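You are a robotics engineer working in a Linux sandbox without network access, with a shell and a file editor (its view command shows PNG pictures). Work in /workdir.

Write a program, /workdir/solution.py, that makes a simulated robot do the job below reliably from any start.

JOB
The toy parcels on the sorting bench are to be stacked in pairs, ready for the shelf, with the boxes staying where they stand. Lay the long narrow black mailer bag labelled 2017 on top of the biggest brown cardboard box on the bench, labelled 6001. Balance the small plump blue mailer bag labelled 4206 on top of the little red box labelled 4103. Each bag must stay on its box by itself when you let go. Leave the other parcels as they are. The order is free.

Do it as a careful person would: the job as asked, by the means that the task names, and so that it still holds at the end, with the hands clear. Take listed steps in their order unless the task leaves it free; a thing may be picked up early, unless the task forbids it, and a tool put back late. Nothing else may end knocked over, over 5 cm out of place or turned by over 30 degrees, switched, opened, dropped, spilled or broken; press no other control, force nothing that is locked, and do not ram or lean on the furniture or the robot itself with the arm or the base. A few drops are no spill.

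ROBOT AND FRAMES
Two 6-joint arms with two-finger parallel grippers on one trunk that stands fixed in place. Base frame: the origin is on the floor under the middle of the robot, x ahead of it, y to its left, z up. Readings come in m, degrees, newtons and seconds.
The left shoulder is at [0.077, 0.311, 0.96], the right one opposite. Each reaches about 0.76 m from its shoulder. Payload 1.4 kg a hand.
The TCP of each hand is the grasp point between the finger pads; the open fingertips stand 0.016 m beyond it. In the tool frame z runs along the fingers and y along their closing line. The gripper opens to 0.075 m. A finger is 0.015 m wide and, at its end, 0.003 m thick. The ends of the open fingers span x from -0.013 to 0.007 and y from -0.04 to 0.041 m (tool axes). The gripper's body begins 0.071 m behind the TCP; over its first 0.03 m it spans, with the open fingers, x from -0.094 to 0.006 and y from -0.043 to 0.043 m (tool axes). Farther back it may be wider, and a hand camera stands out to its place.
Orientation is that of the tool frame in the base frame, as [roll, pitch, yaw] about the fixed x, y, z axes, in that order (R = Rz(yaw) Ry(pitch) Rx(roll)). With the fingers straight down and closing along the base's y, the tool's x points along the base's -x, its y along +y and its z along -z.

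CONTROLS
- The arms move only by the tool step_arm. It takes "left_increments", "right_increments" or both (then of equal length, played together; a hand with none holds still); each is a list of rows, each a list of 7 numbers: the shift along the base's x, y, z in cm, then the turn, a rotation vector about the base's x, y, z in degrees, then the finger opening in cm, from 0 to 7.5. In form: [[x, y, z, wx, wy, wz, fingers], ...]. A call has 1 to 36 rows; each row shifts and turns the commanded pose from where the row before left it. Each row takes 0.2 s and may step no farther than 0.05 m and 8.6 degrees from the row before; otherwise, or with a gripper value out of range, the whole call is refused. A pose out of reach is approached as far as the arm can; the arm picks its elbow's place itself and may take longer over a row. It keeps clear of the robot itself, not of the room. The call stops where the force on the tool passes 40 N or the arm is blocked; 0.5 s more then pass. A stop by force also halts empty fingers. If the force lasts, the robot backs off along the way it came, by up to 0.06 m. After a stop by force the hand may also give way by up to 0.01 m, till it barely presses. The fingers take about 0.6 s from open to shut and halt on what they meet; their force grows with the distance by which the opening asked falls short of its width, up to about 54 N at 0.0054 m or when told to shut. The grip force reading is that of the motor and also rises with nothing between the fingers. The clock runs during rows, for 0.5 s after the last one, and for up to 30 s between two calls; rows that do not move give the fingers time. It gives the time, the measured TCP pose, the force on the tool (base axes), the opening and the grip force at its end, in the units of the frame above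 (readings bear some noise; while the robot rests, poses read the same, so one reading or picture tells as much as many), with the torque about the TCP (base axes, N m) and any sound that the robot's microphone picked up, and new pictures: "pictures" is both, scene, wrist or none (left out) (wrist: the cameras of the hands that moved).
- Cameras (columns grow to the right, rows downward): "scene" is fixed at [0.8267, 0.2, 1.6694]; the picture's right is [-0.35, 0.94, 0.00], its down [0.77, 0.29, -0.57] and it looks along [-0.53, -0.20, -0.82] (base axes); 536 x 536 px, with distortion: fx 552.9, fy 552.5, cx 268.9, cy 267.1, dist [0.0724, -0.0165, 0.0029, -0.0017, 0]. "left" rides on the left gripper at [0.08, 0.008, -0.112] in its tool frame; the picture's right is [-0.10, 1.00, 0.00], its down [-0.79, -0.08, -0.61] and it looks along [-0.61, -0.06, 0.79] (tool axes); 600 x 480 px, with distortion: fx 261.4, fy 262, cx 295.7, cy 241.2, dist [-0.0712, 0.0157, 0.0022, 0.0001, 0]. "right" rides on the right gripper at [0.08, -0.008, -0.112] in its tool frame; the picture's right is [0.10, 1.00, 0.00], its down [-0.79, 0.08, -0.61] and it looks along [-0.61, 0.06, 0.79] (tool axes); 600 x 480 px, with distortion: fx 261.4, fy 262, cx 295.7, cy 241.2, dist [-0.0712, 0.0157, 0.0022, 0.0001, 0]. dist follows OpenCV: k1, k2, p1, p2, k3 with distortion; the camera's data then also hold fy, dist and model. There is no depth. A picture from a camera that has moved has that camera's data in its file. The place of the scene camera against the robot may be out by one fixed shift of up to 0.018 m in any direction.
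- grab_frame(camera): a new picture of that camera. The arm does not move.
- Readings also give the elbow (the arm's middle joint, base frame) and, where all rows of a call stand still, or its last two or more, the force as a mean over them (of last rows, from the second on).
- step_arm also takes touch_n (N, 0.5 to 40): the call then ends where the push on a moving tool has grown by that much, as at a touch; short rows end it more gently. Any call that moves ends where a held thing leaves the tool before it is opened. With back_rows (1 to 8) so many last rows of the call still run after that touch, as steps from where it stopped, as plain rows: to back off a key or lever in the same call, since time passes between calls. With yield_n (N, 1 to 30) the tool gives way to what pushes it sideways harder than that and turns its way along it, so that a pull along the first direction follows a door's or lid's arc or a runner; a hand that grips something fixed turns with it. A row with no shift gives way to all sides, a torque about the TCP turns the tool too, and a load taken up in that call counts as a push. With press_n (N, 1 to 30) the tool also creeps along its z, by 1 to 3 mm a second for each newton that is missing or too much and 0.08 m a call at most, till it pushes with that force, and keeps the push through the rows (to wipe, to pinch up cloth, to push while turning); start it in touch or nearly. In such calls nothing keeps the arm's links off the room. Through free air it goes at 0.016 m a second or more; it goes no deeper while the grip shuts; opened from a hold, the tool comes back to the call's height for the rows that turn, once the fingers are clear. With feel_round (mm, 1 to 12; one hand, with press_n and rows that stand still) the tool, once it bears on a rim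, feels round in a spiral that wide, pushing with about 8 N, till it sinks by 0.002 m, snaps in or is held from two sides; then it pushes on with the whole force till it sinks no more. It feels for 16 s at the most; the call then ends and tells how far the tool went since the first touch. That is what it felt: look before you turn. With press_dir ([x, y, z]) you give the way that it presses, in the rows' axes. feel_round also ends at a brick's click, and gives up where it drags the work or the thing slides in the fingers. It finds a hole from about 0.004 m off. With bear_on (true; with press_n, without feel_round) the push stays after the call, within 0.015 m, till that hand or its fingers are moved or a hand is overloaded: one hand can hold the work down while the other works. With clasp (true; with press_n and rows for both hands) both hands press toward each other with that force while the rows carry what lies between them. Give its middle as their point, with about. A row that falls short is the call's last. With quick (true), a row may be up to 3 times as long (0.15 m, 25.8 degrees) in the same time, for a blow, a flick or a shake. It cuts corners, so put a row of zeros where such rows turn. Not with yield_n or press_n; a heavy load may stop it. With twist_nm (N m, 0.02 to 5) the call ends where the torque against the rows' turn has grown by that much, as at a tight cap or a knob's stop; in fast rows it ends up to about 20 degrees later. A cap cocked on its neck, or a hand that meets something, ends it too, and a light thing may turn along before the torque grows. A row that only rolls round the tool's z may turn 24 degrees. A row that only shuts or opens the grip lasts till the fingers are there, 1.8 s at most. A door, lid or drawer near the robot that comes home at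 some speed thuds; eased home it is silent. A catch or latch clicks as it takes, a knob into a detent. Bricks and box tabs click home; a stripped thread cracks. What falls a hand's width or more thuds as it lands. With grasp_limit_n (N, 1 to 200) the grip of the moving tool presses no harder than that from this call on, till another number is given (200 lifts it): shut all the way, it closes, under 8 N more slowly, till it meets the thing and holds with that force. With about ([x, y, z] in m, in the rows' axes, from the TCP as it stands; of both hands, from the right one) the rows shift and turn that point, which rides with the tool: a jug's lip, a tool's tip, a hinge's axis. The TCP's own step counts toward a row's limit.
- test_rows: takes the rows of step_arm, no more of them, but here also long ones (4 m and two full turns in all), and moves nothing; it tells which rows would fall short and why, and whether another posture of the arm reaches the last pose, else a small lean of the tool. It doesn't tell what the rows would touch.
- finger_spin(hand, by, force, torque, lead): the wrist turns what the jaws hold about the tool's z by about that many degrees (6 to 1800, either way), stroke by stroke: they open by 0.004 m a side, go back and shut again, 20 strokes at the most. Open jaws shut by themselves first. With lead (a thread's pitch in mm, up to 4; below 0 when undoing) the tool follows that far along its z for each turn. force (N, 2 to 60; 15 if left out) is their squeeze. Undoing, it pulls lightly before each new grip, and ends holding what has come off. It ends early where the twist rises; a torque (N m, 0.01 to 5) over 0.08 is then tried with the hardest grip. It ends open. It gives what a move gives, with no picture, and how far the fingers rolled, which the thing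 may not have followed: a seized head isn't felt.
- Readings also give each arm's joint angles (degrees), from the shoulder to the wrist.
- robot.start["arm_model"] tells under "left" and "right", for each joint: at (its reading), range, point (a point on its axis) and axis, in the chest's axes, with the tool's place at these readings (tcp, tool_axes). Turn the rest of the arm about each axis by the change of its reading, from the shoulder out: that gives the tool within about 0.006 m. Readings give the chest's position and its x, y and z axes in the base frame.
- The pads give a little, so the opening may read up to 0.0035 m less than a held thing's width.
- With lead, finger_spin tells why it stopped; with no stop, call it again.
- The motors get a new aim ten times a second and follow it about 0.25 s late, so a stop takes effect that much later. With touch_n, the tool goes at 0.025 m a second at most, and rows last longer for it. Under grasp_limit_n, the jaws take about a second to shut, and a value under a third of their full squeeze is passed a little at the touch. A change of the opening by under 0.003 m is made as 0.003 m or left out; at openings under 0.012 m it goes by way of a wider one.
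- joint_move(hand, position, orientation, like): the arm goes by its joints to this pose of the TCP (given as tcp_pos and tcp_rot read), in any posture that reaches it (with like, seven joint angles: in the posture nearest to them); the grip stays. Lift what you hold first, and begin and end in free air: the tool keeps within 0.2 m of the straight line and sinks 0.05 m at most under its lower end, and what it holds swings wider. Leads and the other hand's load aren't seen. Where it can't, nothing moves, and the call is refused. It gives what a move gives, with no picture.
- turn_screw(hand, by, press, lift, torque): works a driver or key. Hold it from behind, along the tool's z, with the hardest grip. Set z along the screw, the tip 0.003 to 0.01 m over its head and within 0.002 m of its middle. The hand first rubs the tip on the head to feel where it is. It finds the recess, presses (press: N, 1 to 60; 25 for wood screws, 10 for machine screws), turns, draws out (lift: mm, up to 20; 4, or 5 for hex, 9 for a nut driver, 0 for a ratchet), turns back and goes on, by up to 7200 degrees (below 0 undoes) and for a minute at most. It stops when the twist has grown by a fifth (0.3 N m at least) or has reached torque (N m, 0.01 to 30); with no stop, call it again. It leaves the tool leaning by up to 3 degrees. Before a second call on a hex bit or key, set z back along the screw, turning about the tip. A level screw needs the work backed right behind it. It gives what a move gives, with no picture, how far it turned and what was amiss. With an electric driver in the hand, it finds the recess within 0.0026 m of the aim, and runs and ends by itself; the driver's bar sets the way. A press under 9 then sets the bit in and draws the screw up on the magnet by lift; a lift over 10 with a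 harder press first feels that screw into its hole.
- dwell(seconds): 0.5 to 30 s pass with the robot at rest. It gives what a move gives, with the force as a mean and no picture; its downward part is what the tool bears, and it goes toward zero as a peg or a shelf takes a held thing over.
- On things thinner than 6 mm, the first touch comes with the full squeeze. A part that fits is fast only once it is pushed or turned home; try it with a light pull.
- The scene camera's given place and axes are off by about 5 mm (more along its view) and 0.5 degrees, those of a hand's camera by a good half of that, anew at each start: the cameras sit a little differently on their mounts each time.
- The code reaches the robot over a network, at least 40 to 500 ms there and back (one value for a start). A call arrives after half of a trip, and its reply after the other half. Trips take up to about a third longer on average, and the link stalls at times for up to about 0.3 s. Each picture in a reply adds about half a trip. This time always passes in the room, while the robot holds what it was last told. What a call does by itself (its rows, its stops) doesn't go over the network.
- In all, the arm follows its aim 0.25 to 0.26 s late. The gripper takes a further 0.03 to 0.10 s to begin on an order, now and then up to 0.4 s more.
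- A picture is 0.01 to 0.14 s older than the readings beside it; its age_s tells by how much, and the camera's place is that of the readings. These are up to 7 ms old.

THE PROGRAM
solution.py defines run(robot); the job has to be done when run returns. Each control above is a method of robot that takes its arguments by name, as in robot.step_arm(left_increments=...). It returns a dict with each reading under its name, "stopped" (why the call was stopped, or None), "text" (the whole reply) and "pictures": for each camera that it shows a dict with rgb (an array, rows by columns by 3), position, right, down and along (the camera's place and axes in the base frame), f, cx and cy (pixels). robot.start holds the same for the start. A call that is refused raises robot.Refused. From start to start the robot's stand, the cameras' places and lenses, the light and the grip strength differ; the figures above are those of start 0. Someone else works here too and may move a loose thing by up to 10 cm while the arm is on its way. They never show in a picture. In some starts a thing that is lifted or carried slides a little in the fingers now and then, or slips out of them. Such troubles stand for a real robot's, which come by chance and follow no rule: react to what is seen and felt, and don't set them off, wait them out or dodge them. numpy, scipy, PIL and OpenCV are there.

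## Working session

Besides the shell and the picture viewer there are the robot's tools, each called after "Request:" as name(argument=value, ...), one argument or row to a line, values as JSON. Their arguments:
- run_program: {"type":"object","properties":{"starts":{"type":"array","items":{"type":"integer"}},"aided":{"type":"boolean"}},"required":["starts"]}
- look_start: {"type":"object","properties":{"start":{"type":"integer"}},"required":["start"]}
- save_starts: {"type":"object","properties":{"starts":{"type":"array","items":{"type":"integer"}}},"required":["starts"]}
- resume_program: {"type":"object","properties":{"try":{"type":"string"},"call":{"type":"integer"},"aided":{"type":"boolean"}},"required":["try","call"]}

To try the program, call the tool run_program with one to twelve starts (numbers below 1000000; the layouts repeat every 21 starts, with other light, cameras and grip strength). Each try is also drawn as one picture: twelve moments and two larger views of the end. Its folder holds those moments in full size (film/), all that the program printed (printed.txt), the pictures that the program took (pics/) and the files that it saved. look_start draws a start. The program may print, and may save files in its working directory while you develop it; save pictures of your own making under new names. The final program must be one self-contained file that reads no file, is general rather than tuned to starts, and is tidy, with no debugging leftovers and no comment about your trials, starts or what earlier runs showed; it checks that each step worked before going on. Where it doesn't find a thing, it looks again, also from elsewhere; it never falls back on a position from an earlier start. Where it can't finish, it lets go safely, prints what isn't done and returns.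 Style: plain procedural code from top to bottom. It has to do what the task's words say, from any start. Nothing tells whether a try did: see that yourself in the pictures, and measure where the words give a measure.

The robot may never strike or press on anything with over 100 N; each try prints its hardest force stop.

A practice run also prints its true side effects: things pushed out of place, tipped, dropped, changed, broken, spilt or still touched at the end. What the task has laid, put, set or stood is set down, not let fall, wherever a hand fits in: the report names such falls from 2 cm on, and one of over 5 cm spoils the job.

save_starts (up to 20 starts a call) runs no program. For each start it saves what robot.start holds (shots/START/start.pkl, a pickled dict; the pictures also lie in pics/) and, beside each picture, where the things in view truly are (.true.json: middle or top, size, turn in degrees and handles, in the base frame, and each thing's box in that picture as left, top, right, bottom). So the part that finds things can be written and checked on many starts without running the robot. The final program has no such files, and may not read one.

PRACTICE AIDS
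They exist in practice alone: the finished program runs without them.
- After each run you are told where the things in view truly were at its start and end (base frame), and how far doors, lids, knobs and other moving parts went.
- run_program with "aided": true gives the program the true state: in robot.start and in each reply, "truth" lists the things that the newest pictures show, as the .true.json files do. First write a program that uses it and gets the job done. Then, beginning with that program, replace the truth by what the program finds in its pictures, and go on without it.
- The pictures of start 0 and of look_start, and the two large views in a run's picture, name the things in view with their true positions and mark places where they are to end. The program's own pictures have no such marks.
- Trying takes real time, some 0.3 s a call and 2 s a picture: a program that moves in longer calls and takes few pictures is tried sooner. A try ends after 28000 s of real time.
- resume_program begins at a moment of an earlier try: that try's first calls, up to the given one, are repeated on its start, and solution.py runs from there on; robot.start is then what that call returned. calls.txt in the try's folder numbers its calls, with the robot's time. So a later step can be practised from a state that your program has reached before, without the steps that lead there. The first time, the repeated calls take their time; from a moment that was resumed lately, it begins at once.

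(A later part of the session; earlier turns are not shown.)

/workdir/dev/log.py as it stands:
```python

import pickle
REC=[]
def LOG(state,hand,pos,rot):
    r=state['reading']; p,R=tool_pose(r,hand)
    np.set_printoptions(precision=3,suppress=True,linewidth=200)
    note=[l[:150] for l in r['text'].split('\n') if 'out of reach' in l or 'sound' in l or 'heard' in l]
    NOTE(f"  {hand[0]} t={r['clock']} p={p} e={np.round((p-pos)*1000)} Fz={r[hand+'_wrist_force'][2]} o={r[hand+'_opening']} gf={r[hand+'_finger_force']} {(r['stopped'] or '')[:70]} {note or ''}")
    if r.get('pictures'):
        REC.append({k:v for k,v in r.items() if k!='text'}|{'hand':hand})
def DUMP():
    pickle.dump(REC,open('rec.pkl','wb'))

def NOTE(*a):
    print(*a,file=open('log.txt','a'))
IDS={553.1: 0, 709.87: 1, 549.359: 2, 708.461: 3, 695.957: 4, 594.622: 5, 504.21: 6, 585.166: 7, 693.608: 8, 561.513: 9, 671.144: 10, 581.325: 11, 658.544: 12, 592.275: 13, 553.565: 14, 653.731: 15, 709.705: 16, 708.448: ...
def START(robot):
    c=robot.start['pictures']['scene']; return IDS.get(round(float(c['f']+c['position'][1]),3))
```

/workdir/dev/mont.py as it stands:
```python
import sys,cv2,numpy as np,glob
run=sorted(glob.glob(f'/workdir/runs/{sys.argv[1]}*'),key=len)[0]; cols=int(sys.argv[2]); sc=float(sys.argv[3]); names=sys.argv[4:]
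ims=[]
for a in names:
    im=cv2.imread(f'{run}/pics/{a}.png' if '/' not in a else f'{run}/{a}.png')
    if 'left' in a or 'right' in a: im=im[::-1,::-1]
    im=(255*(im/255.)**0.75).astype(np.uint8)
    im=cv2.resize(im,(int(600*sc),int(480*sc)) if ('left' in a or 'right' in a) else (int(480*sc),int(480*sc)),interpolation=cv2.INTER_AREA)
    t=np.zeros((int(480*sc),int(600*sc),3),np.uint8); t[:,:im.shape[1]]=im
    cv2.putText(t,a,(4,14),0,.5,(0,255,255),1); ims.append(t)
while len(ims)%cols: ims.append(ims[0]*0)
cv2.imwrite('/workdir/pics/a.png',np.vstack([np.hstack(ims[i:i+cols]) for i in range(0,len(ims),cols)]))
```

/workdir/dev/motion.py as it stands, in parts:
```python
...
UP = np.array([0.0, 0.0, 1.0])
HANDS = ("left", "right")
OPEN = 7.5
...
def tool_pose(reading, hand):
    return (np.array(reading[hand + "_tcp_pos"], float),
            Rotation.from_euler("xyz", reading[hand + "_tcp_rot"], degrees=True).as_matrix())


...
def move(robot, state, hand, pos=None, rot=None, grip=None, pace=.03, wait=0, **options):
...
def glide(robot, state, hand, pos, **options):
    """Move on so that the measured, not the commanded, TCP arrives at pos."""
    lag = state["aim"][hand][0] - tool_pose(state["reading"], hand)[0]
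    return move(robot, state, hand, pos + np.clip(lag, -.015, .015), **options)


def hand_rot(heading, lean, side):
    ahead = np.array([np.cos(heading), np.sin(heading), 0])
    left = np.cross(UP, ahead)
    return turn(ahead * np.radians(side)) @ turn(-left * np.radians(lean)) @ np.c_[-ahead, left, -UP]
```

Request:
run_program(
  starts=[1,2,3,4,6,8],
  aided=true,
)

```text
start 1: the program ran to its end; ended at 80 s after 47 calls; force stops 0; side effects: none; picture: runs/006_start1/film.png
truly, at the start (base frame, m): mailer bag middle [0.516, 0.226, 0.805], turned 0.0 degrees; parcel box middle [0.52, 0.03, 0.827], turned -90.0 degrees; mailer bag middle [0.51, -0.32, 0.821], turned -90.0 degrees; parcel box middle [0.5, -0.16, 0.801], turned -90.0 degrees
truly, at the end (base frame, m): mailer bag middle [0.562, 0.203, 0.796]; parcel box middle [0.52, 0.03, 0.827], turned -90.0 degrees; mailer bag middle [0.51, -0.32, 0.821], turned -90.0 degrees; parcel box middle [0.5, -0.16, 0.801], turned -90.0 degrees; mailer bag middle [0.765, 0.282, 0.801], turned -90.0 degrees; mailer bag middle [0.761, 0.066, 0.809], turned -90.0 degrees; mailer bag middle [0.782, -0.139, 0.807], turned -90.0 degrees
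lean25 z0.79 g2.0 lim200: z=0.8049 F=7.5 z=0.8027 o=0.0209 gf=7.0
    up [9, -3, -18][-36, -33, -9, -8] held [9, -2, -18][-39, -33, -9, -7] o=0.0202 gf=3.2 open [7, 15, -16][-15, -10, -25, -23] end [15. 11.]
lean25 z0.775 g2.0 lim200: z=0.7968 F=11.3 S z=0.802 o=0.0202 gf=5.6
    up [6, 1, -11][-4, -6, -31, -38] held [6, -1, -11][-3, -4, -38, -32] o=0.0198 gf=5.3 open [6, 1, -10][-16, -14, -15, -18] end [24. 12.]
lean25 z0.775 g3.0 lim200: z=0.7994 F=10.8 z=0.7985 o=0.0302 gf=5.7 s
    up [9, -1, -13][-10, -1, -42, -35] held [9, -1, -13][-10, -1, -42, -36] o=0.0302 gf=5.0 open [8, 3, -10][-13, -17, -13, -16] end [25.  5.]

start 2: the program ran to its end; ended at 81 s after 46 calls; force stops 0; side effects: none; picture: runs/006_start2/film.png
truly, at the start (base frame, m): mailer bag middle [0.466, 0.226, 0.805], turned 0.0 degrees; parcel box middle [0.47, 0.03, 0.827], turned -90.0 degrees; mailer bag middle [0.46, -0.32, 0.821], turned -90.0 degrees; parcel box middle [0.45, -0.16, 0.801], turned -90.0 degrees
truly, at the end (base frame, m): mailer bag middle [0.491, 0.26, 0.796]; parcel box middle [0.47, 0.03, 0.827], turned -90.0 degrees; mailer bag middle [0.46, -0.32, 0.821], turned -90.0 degrees; parcel box middle [0.45, -0.16, 0.801], turned -90.0 degrees; mailer bag middle [0.715, 0.282, 0.801], turned -90.0 degrees; mailer bag middle [0.711, 0.066, 0.809], turned -90.0 degrees
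lean15 z0.79 g3.0 lim200: z=0.8045 F=8.2 z=0.8002 o=0.0302 gf=5.0 s
    up [5, -4, -18][-17, -11, -34, -46] held [5, -5, -18][-18, -13, -31, -42] o=0.0298 gf=3.1 open [5, 6, -9][-14, -16, -15, -16] end [14.  3.]
lean15 z0.775 g1.5 lim200: z=0.7971 F=12.6 z=0.7975 o=0.0175 gf=13.7
    up [4, -1, -9][-9, -11, -21, -16] held [4, 0, -10][-15, -14, -20, -15] o=0.0161 gf=7.5 open [4, 2, -7][-9, -13, -13, -13] end [ 8. 14.]
lean15 z0.79 g0 lim8: z=0.7995 F=6.2 z=0.7978 o=0.0346 gf=5.7
    up [3, -2, -8][-24, -9, -21, -6] held [3, -3, -9][-25, -11, -22, -6] o=0.0239 gf=5.3 open [3, 1, -7][-11, -11, -12, -15] end [ 3. 17.]

start 3: the program ran to its end; ended at 77 s after 46 calls; force stops 0; side effects: none; picture: runs/006_start3/film.png
truly, at the start (base frame, m): mailer bag middle [0.416, 0.276, 0.805], turned 0.0 degrees; parcel box middle [0.42, 0.08, 0.827], turned -90.0 degrees; mailer bag middle [0.41, -0.27, 0.821], turned -90.0 degrees; parcel box middle [0.4, -0.11, 0.801], turned -90.0 degrees; mailer bag middle [0.682, -0.089, 0.807], turned -90.0 degrees
truly, at the end (base frame, m): mailer bag middle [0.414, 0.384, 0.796]; parcel box middle [0.42, 0.08, 0.827], turned -90.0 degrees; mailer bag middle [0.41, -0.27, 0.821], turned -90.0 degrees; parcel box middle [0.4, -0.11, 0.801], turned -90.0 degrees; mailer bag middle [0.665, 0.332, 0.801], turned -90.0 degrees; mailer bag middle [0.661, 0.116, 0.809], turned -90.0 degrees; mailer bag middle [0.682, -0.089, 0.807], turned -90.0 degrees
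lean0 z0.775 g2.5 lim200: z=0.7994 F=16.3 S z=0.8031 o=0.0246 gf=3.9
    up [-3, -1, -16][-18, -29, -11, -24] held [-3, -3, -15][-16, -30, -11, -23] o=0.0245 gf=3.5 open [3, 15, -8][-3, -3, -15, -17] end [ 8. 21.]
lean0 z0.79 g1.5 lim200: z=0.8011 F=6.9 z=0.7998 o=0.016 gf=10.6
    up [1, -5, -12][-16, -4, -34, -16] held [1, -6, -16][2, 7, -53, -40] o=0.0154 gf=3.9 open [-6, 17, -8][-10, -10, -12, -14] end [-12.  74.]
lean0 z0.775 g0 lim8: z=0.7972 F=14.7 z=0.7969 o=0.0475 gf=5.2
    up [2, -1, -15][-30, -17, -33, -15] held [4, -1, -15][-33, -23, -31, -14] o=0.0287 gf=4.8 open [3, 13, -5][-9, -6, -10, -11] end [ 3. 14.]

start 4: the program ran to its end; ended at 97 s after 48 calls; force stops 0; side effects: mailer was dropped, not set down; mailer bag was let fall 9 cm into its place; picture: runs/006_start4/film.png
truly, at the start (base frame, m): mailer bag middle [0.516, 0.226, 0.805], turned 0.0 degrees; parcel box middle [0.52, 0.03, 0.827], turned -90.0 degrees; mailer bag middle [0.51, -0.32, 0.821], turned -90.0 degrees; parcel box middle [0.5, -0.16, 0.801], turned -90.0 degrees
truly, at the end (base frame, m): mailer bag middle [0.555, 0.237, 0.796]; parcel box middle [0.52, 0.03, 0.827], turned -90.0 degrees; mailer bag middle [0.51, -0.32, 0.821], turned -90.0 degrees; parcel box middle [0.5, -0.16, 0.801], turned -90.0 degrees; mailer bag middle [0.765, 0.288, 0.793]; mailer bag middle [0.761, 0.066, 0.809], turned -90.0 degrees
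lean25 z0.775 g0 lim8: z=0.7981 F=10.5 z=0.7961 o=0.0434 gf=5.3
    up [7, -3, -22][-2, -24, -34, -46] held [7, -2, -23][-11, -21, -36, -38] o=0.0091 gf=4.9 open [7, 6, -8][-1, -2, -18, -19] end [22.  9.]
lean25 z0.775 g2.5 lim200: z=0.7952 F=7.8 S z=0.7966 o=0.0252 gf=4.6 s
    up [0, -3, -12][18, 5, -49, -41] held [25, -1, -124][-130, -126, -119, -131] o=0.0245 gf=0.0 open [14, 23, -13][-4, -10, -20, -6] end [27. 19.]
lean25 z0.79 g1.5 lim200: z=0.8023 F=5.6 z=0.8013 o=0.0168 gf=12.9 s
    up [-2, -18, -128][-123, -127, -139, -125] held [-5, -16, -134][-135, -136, -141, -130] o=0.0143 gf=0.0 open [-10, -25, -12][-17, -14, -19, -9] end [-10. -17.]

start 6: the program ran to its end; ended at 97 s after 47 calls; force stops 0; side effects: none; picture: runs/006_start6/film.png
truly, at the start (base frame, m): mailer bag middle [0.416, 0.276, 0.805], turned 0.0 degrees; parcel box middle [0.42, 0.08, 0.827], turned -90.0 degrees; mailer bag middle [0.41, -0.27, 0.821], turned -90.0 degrees; parcel box middle [0.4, -0.11, 0.801], turned -90.0 degrees
truly, at the end (base frame, m): mailer bag middle [0.433, 0.384, 0.796]; parcel box middle [0.42, 0.08, 0.827], turned -90.0 degrees; mailer bag middle [0.41, -0.27, 0.821], turned -90.0 degrees; parcel box middle [0.4, -0.11, 0.801], turned -90.0 degrees; mailer bag middle [0.665, 0.332, 0.801], turned -90.0 degrees; mailer bag middle [0.661, 0.116, 0.809], turned -90.0 degrees
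lean0 z0.79 g2.5 lim200: z=0.807 F=10.1 S z=0.8052 o=0.0238 gf=5.1
    up [5, 0, -15][-26, -6, -17, -24] held [5, -1, -15][-29, -11, -15, -21] o=0.0234 gf=4.4 open [3, 18, -13][-17, -15, -19, -20] end [-2. 17.]
lean0 z0.775 g3.5 lim200: z=0.797 F=12.5 z=0.7961 o=0.0355 gf=5.7 s
    up [4, -3, -16][-12, -15, -35, -29] held [4, -3, -16][-13, -14, -34, -29] o=0.0347 gf=2.1 open [5, 12, -6][-12, -11, -10, -14] end [-11.  30.]
lean0 z0.765 g2.0 lim200: z=0.7972 F=17.4 z=0.797 o=0.0207 gf=5.9
    up [-2, -1, -10][-18, -39, 5, -7] held [-3, -4, -14][-38, -51, 11, 2] o=0.0207 gf=5.8 open [-11, -15, -10][-13, -15, -11, -16] end [9. 1.]

start 8: the program ran to its end; ended at 82 s after 46 calls; force stops 0; side effects: none; picture: runs/006_start8/film.png
truly, at the start (base frame, m): mailer bag middle [0.466, 0.226, 0.805], turned 0.0 degrees; parcel box middle [0.47, 0.03, 0.827], turned -90.0 degrees; mailer bag middle [0.46, -0.32, 0.821], turned -90.0 degrees; parcel box middle [0.45, -0.16, 0.801], turned -90.0 degrees
truly, at the end (base frame, m): mailer bag middle [0.467, 0.313, 0.796]; parcel box middle [0.47, 0.03, 0.827], turned -90.0 degrees; mailer bag middle [0.46, -0.32, 0.821], turned -90.0 degrees; parcel box middle [0.45, -0.16, 0.801], turned -90.0 degrees; mailer bag middle [0.715, 0.282, 0.801], turned -90.0 degrees; mailer bag middle [0.711, 0.066, 0.809], turned -90.0 degrees
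lean15 z0.765 g2.5 lim200: z=0.7969 F=18.2 S z=0.805 o=0.024 gf=3.7
    up [0, 5, -17][-7, -25, -15, -35] held [1, 3, -16][-5, -27, -10, -36] o=0.0236 gf=2.4 open [2, 24, -9][7, 2, -19, -21] end [12. 33.]
lean15 z0.775 g2.0 lim200: z=0.7978 F=16.1 z=0.7981 o=0.0216 gf=9.2
    up [2, -5, -10][18, -9, -21, -51] held [1, -6, -11][22, -4, -28, -60] o=0.0208 gf=6.5 open [0, -17, -6][-3, 0, -16, -15] end [  3. -11.]
lean15 z0.775 g0 lim12: z=0.7969 F=15.8 z=0.7972 o=0.0306 gf=5.1
    up [2, -2, -8][3, -13, -36, -16] held [0, -3, -8][4, -12, -18, -44] o=0.0158 gf=7.6 open [4, 16, -6][-11, -6, -15, -15] end [ 9. 18.]
```

```bash
cd /workdir/dev; L=$(ls ../runs/006_start3/pics | grep -E 'left.png' | sed 's/.png//' | tail -n +2 | tr '\n' ' '); echo $L; python3 mont.py 006_start3 6 .5 $L
```

```text
001_left 002_left 009_left 012_left 019_left 020_left 021_left 022_left 029_left 032_left 038_left 039_left 041_left 042_left 048_left 051_left 058_left 059_left
```

View /workdir/pics/a.png

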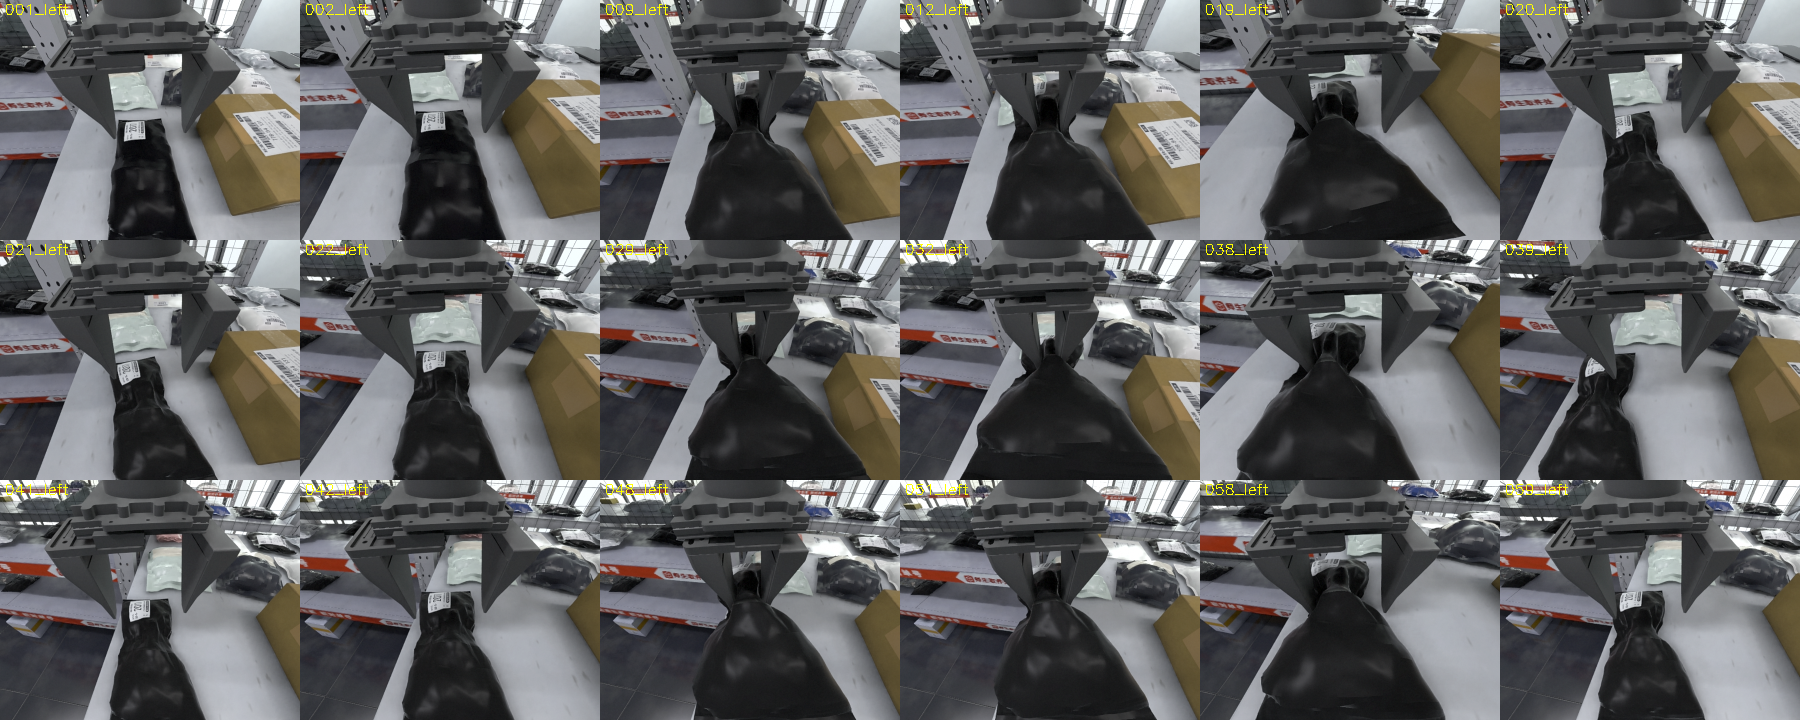

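```bash
cd /workdir/dev; cat > e6.py <<'EOF'
def bagat(state,p):
    T=[t for t in state['reading']['truth'] if t['name']=='mailer bag' and np.linalg.norm(np.array(t['centre'][:2])-p[:2])<.125]
    return min(T,key=lambda t:np.linalg.norm(np.array(t['centre'][:2])-p[:2])) if T else {'centre':[0,0,0]}
def rel(state,hand,full=False):
    p=tool_pose(state['reading'],hand)[0]; t=bagat(state,p)
    k=sorted(t.get('corners',[]))
    return (f"{np.round((np.array(t['centre'])-p)*1000).astype(int).tolist()}"+(f"{[round((c[2]-p[2])*1000) for c in k]}" if full else '')).replace(' ','')
def run(robot):
    S=robot.start; sid=START(robot)
    state={'reading':S,'arms':S['arm_model'],'aim':{h:tool_pose(S,h) for h in HANDS},'grip':{h:OPEN for h in HANDS}}
    c=np.array(S['truth'][0]['centre']); box=np.array(S['truth'][1]['centre']); hand='left'; yaw=0
    move(robot,state,'right',[.26,-.36,1.01])
    z,g,twice=VAR(sid); lean=25
    for dest,z0,z1 in ((box[:2],0,.095),(c[:2].copy(),.095,0))[:NT]:
        for i in range(2):
            R=hand_rot(yaw,lean,0); G=np.r_[c[:2],.80+z0]
            move(robot,state,hand,G+(-.11*R[:,2],.05*UP)[i],R,pictures='wrist')
            t=bagat(state,c); c=np.array(t['centre'])
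            if 'corners' in t:
                k=np.array(sorted(t['corners'])); e=k[2]+k[3]-k[0]-k[1]; yaw=np.arctan2(e[1],e[0])
        G=np.r_[c[:2],z+z0]-[.008,0,0]
        glide(robot,state,hand,np.r_[G[:2],.835+z0],pace=.015)
        glide(robot,state,hand,G,pace=.012,wait=1)
        r=state['reading']; out=f"z{z} g{g} {twice}: z={r['left_tcp_pos'][2]-z0:.3f} F={r['left_wrist_force'][2]}"
        if twice:
            move(robot,state,hand,grip=2.,wait=3)
            move(robot,state,hand,G+UP*.035,grip=4.,wait=1)
            move(robot,state,hand,G+UP*.055,grip=OPEN,wait=1,pictures='wrist'); c=np.array(bagat(state,c)['centre'])
            G=np.r_[c[:2],z+z0]-[.008,0,0]
            glide(robot,state,hand,np.r_[G[:2],.835+z0],pace=.015)
            glide(robot,state,hand,G,pace=.012,wait=1,pictures='wrist')
            r=state['reading']; out+=f" z={r['left_tcp_pos'][2]-z0:.3f} F={r['left_wrist_force'][2]}"
        for gg in (6,4.5,g):
            move(robot,state,hand,grip=gg,wait=0 if gg>g else 2)
        if state['reading']['stopped']: move(robot,state,hand,wait=2); out+=' S'
        p=tool_pose(state['reading'],hand)[0]; r=state['reading']
        out+=f" z={p[2]-z0:.3f} gf={r['left_finger_force']}"
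        for q,pace,pic in ((p+UP*.04,.01,0),(np.r_[p[:2],.955],.02,1),(np.r_[dest-[.008,0],.945],.015,1)):
            for k in range(3):
                if move(robot,state,hand,q,R,pace=pace,pictures='wrist' if pic else 'none'): break
                out+=' s'
            if pic: out+=' '+rel(state,hand,q[2]<.95)
        out+=f" gf={state['reading']['left_finger_force']}"
        q=np.r_[dest-[.008,0],.812+z1]
        move(robot,state,hand,q+UP*.01,pace=.015); glide(robot,state,hand,q,pace=.01)
        move(robot,state,hand,grip=g+1.5,wait=1,pictures='wrist'); out+=' open '+rel(state,hand)
        move(robot,state,hand,q+UP*.025,grip=g+2,pace=.006,pictures='wrist'); out+=rel(state,hand)
        move(robot,state,hand,q+UP*.05,grip=g+3,pace=.01,pictures='wrist'); out+=rel(state,hand)
        move(robot,state,hand,q+UP*.05-.06*R[:,2],grip=OPEN,pace=.02,pictures='wrist')
        t=bagat(state,dest); c=np.array(t['centre']); out+=f" END {np.round((c[:2]-dest)*1000)} {c[2]-z1:.3f}"
        print(out)
NT=1
def VAR(sid): return [(.79,2.5,0),(.80,2.5,0),(.785,2.5,1)][sid%3]
EOF
cat motion.py log.py e6.py > ../solution.py
```

```text
(no output)
```

Request:
run_program(
  starts=[0,1,2,3,5,6,7,8,9,11,13,16],
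  aided=true,
)

```text
start 0: the program ran to its end; ended at 29 s after 18 calls; force stops 0; side effects: none; picture: runs/007_start0/film.png
truly, at the start (base frame, m): mailer bag middle [0.416, 0.276, 0.805], turned 0.0 degrees; parcel box middle [0.42, 0.08, 0.827], turned -90.0 degrees; mailer bag middle [0.41, -0.27, 0.821], turned -90.0 degrees; parcel box middle [0.4, -0.11, 0.801], turned -90.0 degrees
truly, at the end (base frame, m): mailer bag middle [0.413, 0.078, 0.891]; parcel box middle [0.42, 0.08, 0.827], turned -90.0 degrees; mailer bag middle [0.41, -0.27, 0.821], turned -90.0 degrees; parcel box middle [0.4, -0.11, 0.801], turned -90.0 degrees; mailer bag middle [0.661, 0.116, 0.809], turned -90.0 degrees; mailer bag middle [0.682, -0.089, 0.807], turned -90.0 degrees; parcel box middle [0.65, -0.425, 0.815], turned -84.0 degrees; mailer bag middle [0.665, 0.332, 0.801], turned -90.0 degrees
z0.79 g2.5 0: z=0.803 F=8.3 S z=0.800 gf=3.6 [6,-3,-16] [5,-6,-16][-29,-30,-17,-14] gf=3.5 open [4,-4,-14][5,-4,-25][3,-1,-58] END [-7. -2.] 0.796

start 1: the program ran to its end; ended at 27 s after 18 calls; force stops 0; side effects: none; picture: runs/007_start1/film.png
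truly, at the start (base frame, m): mailer bag middle [0.516, 0.226, 0.805], turned 0.0 degrees; parcel box middle [0.52, 0.03, 0.827], turned -90.0 degrees; mailer bag middle [0.51, -0.32, 0.821], turned -90.0 degrees; parcel box middle [0.5, -0.16, 0.801], turned -90.0 degrees
truly, at the end (base frame, m): mailer bag middle [0.519, 0.032, 0.891]; parcel box middle [0.52, 0.03, 0.827], turned -90.0 degrees; mailer bag middle [0.51, -0.32, 0.821], turned -90.0 degrees; parcel box middle [0.5, -0.16, 0.801], turned -90.0 degrees; mailer bag middle [0.761, 0.066, 0.809], turned -90.0 degrees; mailer bag middle [0.782, -0.139, 0.807], turned -90.0 degrees; mailer bag middle [0.765, 0.282, 0.801], turned -90.0 degrees
z0.8 g2.5 0: z=0.814 F=7.3 S z=0.811 gf=4.6 [6,-3,-20] [8,-1,-20][-30,-23,-26,-22] gf=4.1 open [7,2,-21][6,3,-45][7,2,-71] END [-1.  2.] 0.796

start 2: the program ran to its end; ended at 35 s after 23 calls; force stops 0; side effects: none; picture: runs/007_start2/film.png
truly, at the start (base frame, m): mailer bag middle [0.466, 0.226, 0.805], turned 0.0 degrees; parcel box middle [0.47, 0.03, 0.827], turned -90.0 degrees; mailer bag middle [0.46, -0.32, 0.821], turned -90.0 degrees; parcel box middle [0.45, -0.16, 0.801], turned -90.0 degrees
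truly, at the end (base frame, m): mailer bag middle [0.461, 0.024, 0.891]; parcel box middle [0.47, 0.03, 0.827], turned -90.0 degrees; mailer bag middle [0.46, -0.32, 0.821], turned -90.0 degrees; parcel box middle [0.45, -0.16, 0.801], turned -90.0 degrees; mailer bag middle [0.711, 0.066, 0.809], turned -90.0 degrees; mailer bag middle [0.732, -0.139, 0.807], turned -90.0 degrees; mailer bag middle [0.715, 0.282, 0.801], turned -90.0 degrees
z0.785 g2.5 1: z=0.804 F=10.2 z=0.802 F=8.1 z=0.800 gf=6.2 s [-1,-7,-16] [-1,-6,-17][-19,-23,-24,-29] gf=3.2 open [0,-5,-17][1,-6,-34][-2,-6,-64] END [-9. -6.] 0.796

start 3: the program ran to its end; ended at 28 s after 18 calls; force stops 0; side effects: mailer was dropped, not set down; mailer bag was let fall 7 cm into its place; picture: runs/007_start3/film.png
truly, at the start (base frame, m): mailer bag middle [0.416, 0.276, 0.805], turned 0.0 degrees; parcel box middle [0.42, 0.08, 0.827], turned -90.0 degrees; mailer bag middle [0.41, -0.27, 0.821], turned -90.0 degrees; parcel box middle [0.4, -0.11, 0.801], turned -90.0 degrees; mailer bag middle [0.682, -0.089, 0.807], turned -90.0 degrees
truly, at the end (base frame, m): mailer bag middle [0.449, 0.267, 0.796]; parcel box middle [0.42, 0.08, 0.827], turned -90.0 degrees; mailer bag middle [0.41, -0.27, 0.821], turned -90.0 degrees; parcel box middle [0.4, -0.11, 0.801], turned -90.0 degrees; mailer bag middle [0.661, 0.116, 0.809], turned -90.0 degrees; mailer bag middle [0.682, -0.089, 0.807], turned -90.0 degrees; parcel box middle [0.65, -0.425, 0.815], turned -84.0 degrees
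z0.79 g2.5 0: z=0.800 F=7.0 z=0.795 gf=5.5 s [33,-10,-153] [-413,-81,-947][] gf=0.1 open [-413,-80,-908][-413,-80,-928][-414,-81,-951] END [-420.  -80.] -0.095

start 5: the program ran to its end; ended at 35 s after 22 calls; force stops 0; side effects: none; picture: runs/007_start5/film.png
truly, at the start (base frame, m): mailer bag middle [0.466, 0.226, 0.805], turned 0.0 degrees; parcel box middle [0.47, 0.03, 0.827], turned -90.0 degrees; mailer bag middle [0.46, -0.32, 0.821], turned -90.0 degrees; parcel box middle [0.45, -0.16, 0.801], turned -90.0 degrees
truly, at the end (base frame, m): mailer bag middle [0.462, 0.027, 0.891]; parcel box middle [0.47, 0.03, 0.827], turned -90.0 degrees; mailer bag middle [0.46, -0.32, 0.821], turned -90.0 degrees; parcel box middle [0.45, -0.16, 0.801], turned -90.0 degrees; mailer bag middle [0.711, 0.066, 0.809], turned -90.0 degrees; mailer bag middle [0.732, -0.139, 0.807], turned -90.0 degrees; mailer bag middle [0.715, 0.282, 0.801], turned -90.0 degrees
z0.785 g2.5 1: z=0.802 F=8.0 z=0.802 F=7.4 z=0.801 gf=6.3 [-2,-8,-14] [-1,-4,-16][-26,-31,-11,-23] gf=4.7 open [-1,-3,-16][-1,-5,-35][-1,-5,-61] END [-8. -3.] 0.796

start 6: the program ran to its end; ended at 34 s after 18 calls; force stops 0; side effects: none; picture: runs/007_start6/film.png
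truly, at the start (base frame, m): mailer bag middle [0.416, 0.276, 0.805], turned 0.0 degrees; parcel box middle [0.42, 0.08, 0.827], turned -90.0 degrees; mailer bag middle [0.41, -0.27, 0.821], turned -90.0 degrees; parcel box middle [0.4, -0.11, 0.801], turned -90.0 degrees
truly, at the end (base frame, m): mailer bag middle [0.411, 0.09, 0.891]; parcel box middle [0.42, 0.08, 0.827], turned -90.0 degrees; mailer bag middle [0.41, -0.27, 0.821], turned -90.0 degrees; parcel box middle [0.4, -0.11, 0.801], turned -90.0 degrees; mailer bag middle [0.661, 0.116, 0.809], turned -90.0 degrees; mailer bag middle [0.682, -0.089, 0.807], turned -90.0 degrees; mailer bag middle [0.665, 0.332, 0.801], turned -90.0 degrees; parcel box middle [0.65, -0.425, 0.815], turned -84.0 degrees
z0.79 g2.5 0: z=0.805 F=10.7 S z=0.804 gf=8.2 [1,1,-11] [2,3,-19][-26,-28,-20,-23] gf=3.1 open [2,7,-15][4,9,-30][2,8,-54] END [-9. 10.] 0.796

start 7: the program ran to its end; ended at 28 s after 18 calls; force stops 0; side effects: mailer was dropped, not set down; mailer bag was let fall 10 cm into its place; picture: runs/007_start7/film.png
truly, at the start (base frame, m): mailer bag middle [0.516, 0.226, 0.805], turned 0.0 degrees; parcel box middle [0.52, 0.03, 0.827], turned -90.0 degrees; mailer bag middle [0.51, -0.32, 0.821], turned -90.0 degrees; parcel box middle [0.5, -0.16, 0.801], turned -90.0 degrees
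truly, at the end (base frame, m): mailer bag middle [0.546, 0.151, 0.815]; parcel box middle [0.52, 0.029, 0.827], turned -90.0 degrees; mailer bag middle [0.51, -0.32, 0.821], turned -90.0 degrees; parcel box middle [0.5, -0.16, 0.801], turned -90.0 degrees; mailer bag middle [0.761, 0.066, 0.809], turned -90.0 degrees; mailer bag middle [0.782, -0.139, 0.807], turned -90.0 degrees; mailer bag middle [0.765, 0.282, 0.801], turned -90.0 degrees
z0.8 g2.5 0: z=0.813 F=6.5 S z=0.811 gf=3.3 [6,-4,-26] [35,120,-130][-108,-158,-110,-158] gf=0.1 open [-511,-31,-910][35,119,-110][-511,-31,-960] END [ 26. 121.] 0.720

start 8: the program ran to its end; ended at 34 s after 22 calls; force stops 0; side effects: none; picture: runs/007_start8/film.png
truly, at the start (base frame, m): mailer bag middle [0.466, 0.226, 0.805], turned 0.0 degrees; parcel box middle [0.47, 0.03, 0.827], turned -90.0 degrees; mailer bag middle [0.46, -0.32, 0.821], turned -90.0 degrees; parcel box middle [0.45, -0.16, 0.801], turned -90.0 degrees
truly, at the end (base frame, m): mailer bag middle [0.46, 0.031, 0.891]; parcel box middle [0.47, 0.03, 0.827], turned -90.0 degrees; mailer bag middle [0.46, -0.32, 0.821], turned -90.0 degrees; parcel box middle [0.45, -0.16, 0.801], turned -90.0 degrees; mailer bag middle [0.711, 0.066, 0.809], turned -90.0 degrees; mailer bag middle [0.732, -0.139, 0.807], turned -90.0 degrees; mailer bag middle [0.715, 0.282, 0.801], turned -90.0 degrees
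z0.785 g2.5 1: z=0.805 F=10.8 z=0.805 F=5.3 z=0.804 gf=6.3 [-1,0,-19] [-1,1,-23][-52,-45,-8,-5] gf=3.0 open [-2,4,-17][2,-1,-32][1,-1,-63] END [-10.   1.] 0.796

start 9: the program ran to its end; ended at 36 s after 19 calls; force stops 0; side effects: none; picture: runs/007_start9/film.png
truly, at the start (base frame, m): mailer bag middle [0.416, 0.276, 0.805], turned 0.0 degrees; parcel box middle [0.42, 0.08, 0.827], turned -90.0 degrees; mailer bag middle [0.41, -0.27, 0.821], turned -90.0 degrees; parcel box middle [0.4, -0.11, 0.801], turned -90.0 degrees
truly, at the end (base frame, m): mailer bag middle [0.415, 0.095, 0.891]; parcel box middle [0.42, 0.08, 0.827], turned -90.0 degrees; mailer bag middle [0.41, -0.27, 0.821], turned -90.0 degrees; parcel box middle [0.4, -0.11, 0.801], turned -90.0 degrees; mailer bag middle [0.661, 0.116, 0.809], turned -90.0 degrees; mailer bag middle [0.682, -0.089, 0.807], turned -90.0 degrees; mailer bag middle [0.665, 0.332, 0.801], turned -90.0 degrees; parcel box middle [0.65, -0.425, 0.815], turned -84.0 degrees
z0.79 g2.5 0: z=0.803 F=9.8 z=0.799 gf=6.4 s s [5,0,-18] [6,-2,-17][-21,-21,-25,-24] gf=3.8 open [4,-1,-15][7,4,-23][5,14,-56] END [-5. 15.] 0.796

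start 11: the program ran to its end; ended at 47 s after 23 calls; force stops 0; side effects: none; picture: runs/007_start11/film.png
truly, at the start (base frame, m): mailer bag middle [0.466, 0.226, 0.805], turned 0.0 degrees; parcel box middle [0.47, 0.03, 0.827], turned -90.0 degrees; mailer bag middle [0.46, -0.32, 0.821], turned -90.0 degrees; parcel box middle [0.45, -0.16, 0.801], turned -90.0 degrees
truly, at the end (base frame, m): mailer bag middle [0.455, 0.022, 0.891]; parcel box middle [0.47, 0.03, 0.827], turned -90.0 degrees; mailer bag middle [0.46, -0.32, 0.821], turned -90.0 degrees; parcel box middle [0.45, -0.16, 0.801], turned -90.0 degrees; mailer bag middle [0.711, 0.066, 0.809], turned -90.0 degrees; mailer bag middle [0.732, -0.139, 0.807], turned -90.0 degrees; mailer bag middle [0.715, 0.282, 0.801], turned -90.0 degrees
z0.785 g2.5 1: z=0.799 F=7.4 z=0.795 F=6.0 S z=0.797 gf=4.7 [-4,-3,-6] [-5,-5,-9][4,-12,-18,-36] gf=2.7 open [-6,-7,-16][-4,-8,-30][-3,-8,-54] END [-15.  -8.] 0.796

start 13: the program ran to its end; ended at 31 s after 17 calls; force stops 0; side effects: none; picture: runs/007_start13/film.png
truly, at the start (base frame, m): mailer bag middle [0.466, 0.226, 0.805], turned 0.0 degrees; parcel box middle [0.47, 0.03, 0.827], turned -90.0 degrees; mailer bag middle [0.46, -0.32, 0.821], turned -90.0 degrees; parcel box middle [0.45, -0.16, 0.801], turned -90.0 degrees
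truly, at the end (base frame, m): mailer bag middle [0.454, 0.042, 0.891]; parcel box middle [0.47, 0.03, 0.827], turned -90.0 degrees; mailer bag middle [0.46, -0.32, 0.821], turned -90.0 degrees; parcel box middle [0.45, -0.16, 0.801], turned -90.0 degrees; mailer bag middle [0.711, 0.066, 0.809], turned -90.0 degrees; mailer bag middle [0.732, -0.139, 0.807], turned -90.0 degrees; mailer bag middle [0.715, 0.282, 0.801], turned -90.0 degrees
z0.8 g2.5 0: z=0.813 F=6.8 z=0.809 gf=3.5 [4,-1,-28] [-4,4,-51][-56,-59,-57,-52] gf=0.1 open [-9,10,-20][-8,12,-44][-8,12,-67] END [-16.  12.] 0.796

start 16: the program ran to its end; ended at 32 s after 17 calls; force stops 0; side effects: none; picture: runs/007_start16/film.png
truly, at the start (base frame, m): mailer bag middle [0.466, 0.226, 0.805], turned 0.0 degrees; parcel box middle [0.47, 0.03, 0.827], turned -90.0 degrees; mailer bag middle [0.46, -0.32, 0.821], turned -90.0 degrees; parcel box middle [0.45, -0.16, 0.801], turned -90.0 degrees
truly, at the end (base frame, m): mailer bag middle [0.466, 0.029, 0.891]; parcel box middle [0.47, 0.03, 0.827], turned -90.0 degrees; mailer bag middle [0.46, -0.32, 0.821], turned -90.0 degrees; parcel box middle [0.45, -0.16, 0.801], turned -90.0 degrees; mailer bag middle [0.711, 0.066, 0.809], turned -90.0 degrees; mailer bag middle [0.732, -0.139, 0.807], turned -90.0 degrees; mailer bag middle [0.715, 0.282, 0.801], turned -90.0 degrees
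z0.8 g2.5 0: z=0.811 F=8.4 z=0.808 gf=5.3 [3,-2,-22] [3,-2,-25][-42,-40,-13,-23] gf=3.6 open [2,0,-20][4,-2,-36][4,-2,-67] END [-4. -1.] 0.796
```

```bash
cd /workdir/dev; python3 - <<'EOF'
s=open('e6.py').read()
a=s.index("        for gg in (6,4.5,g):"); b=s.index("        p=tool_pose(state['reading'],hand)[0]; r=state['reading']\n        out+=f\" z={p[2]-z0")
s=s[:a]+'''        for gg in (5,3,1.6):
            move(robot,state,hand,grip=gg)
        if g>3:
            last=1
            for k in range(6):
                move(robot,state,hand,grip=0,wait=2,grasp_limit_n=g)
                o=state['reading']['left_opening']
                if abs(o-last)<.001: break
                last=o
            out+=f' k{k}'
        else: move(robot,state,hand,grip=g,wait=2)
        out+=f" o={state['reading']['left_opening']}"
'''+s[b:]
s=s.replace('''        out+=f" gf={state['reading']['left_finger_force']}"
''','''        move(robot,state,hand,wait=15,pictures='wrist'); out+=' '+rel(state,hand)
        out+=f" o={state['reading']['left_opening']} gf={state['reading']['left_finger_force']}"
''')
s=s.replace("move(robot,state,hand,grip=g+1.5,wait=1,pictures='wrist')","g=2.; move(robot,state,hand,grip=g+1.5,wait=1,pictures='wrist',grasp_limit_n=200)")
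s=s.replace("return [(.79,2.5,0),(.80,2.5,0),(.785,2.5,1)][sid%3]","return {0:(.785,10,0),1:(.785,10,0),2:(.785,10,0),3:(.785,16,0),5:(.785,16,0),7:(.785,16,0),13:(.785,16,0),6:(.785,1.3,0),8:(.785,1.3,0),9:(.785,12,1),11:(.785,12,1),16:(.785,12,1)}[sid]")
open('e7.py','w').write(s)
EOF
cat motion.py log.py e7.py > ../solution.py
```

```text
(no output)
```

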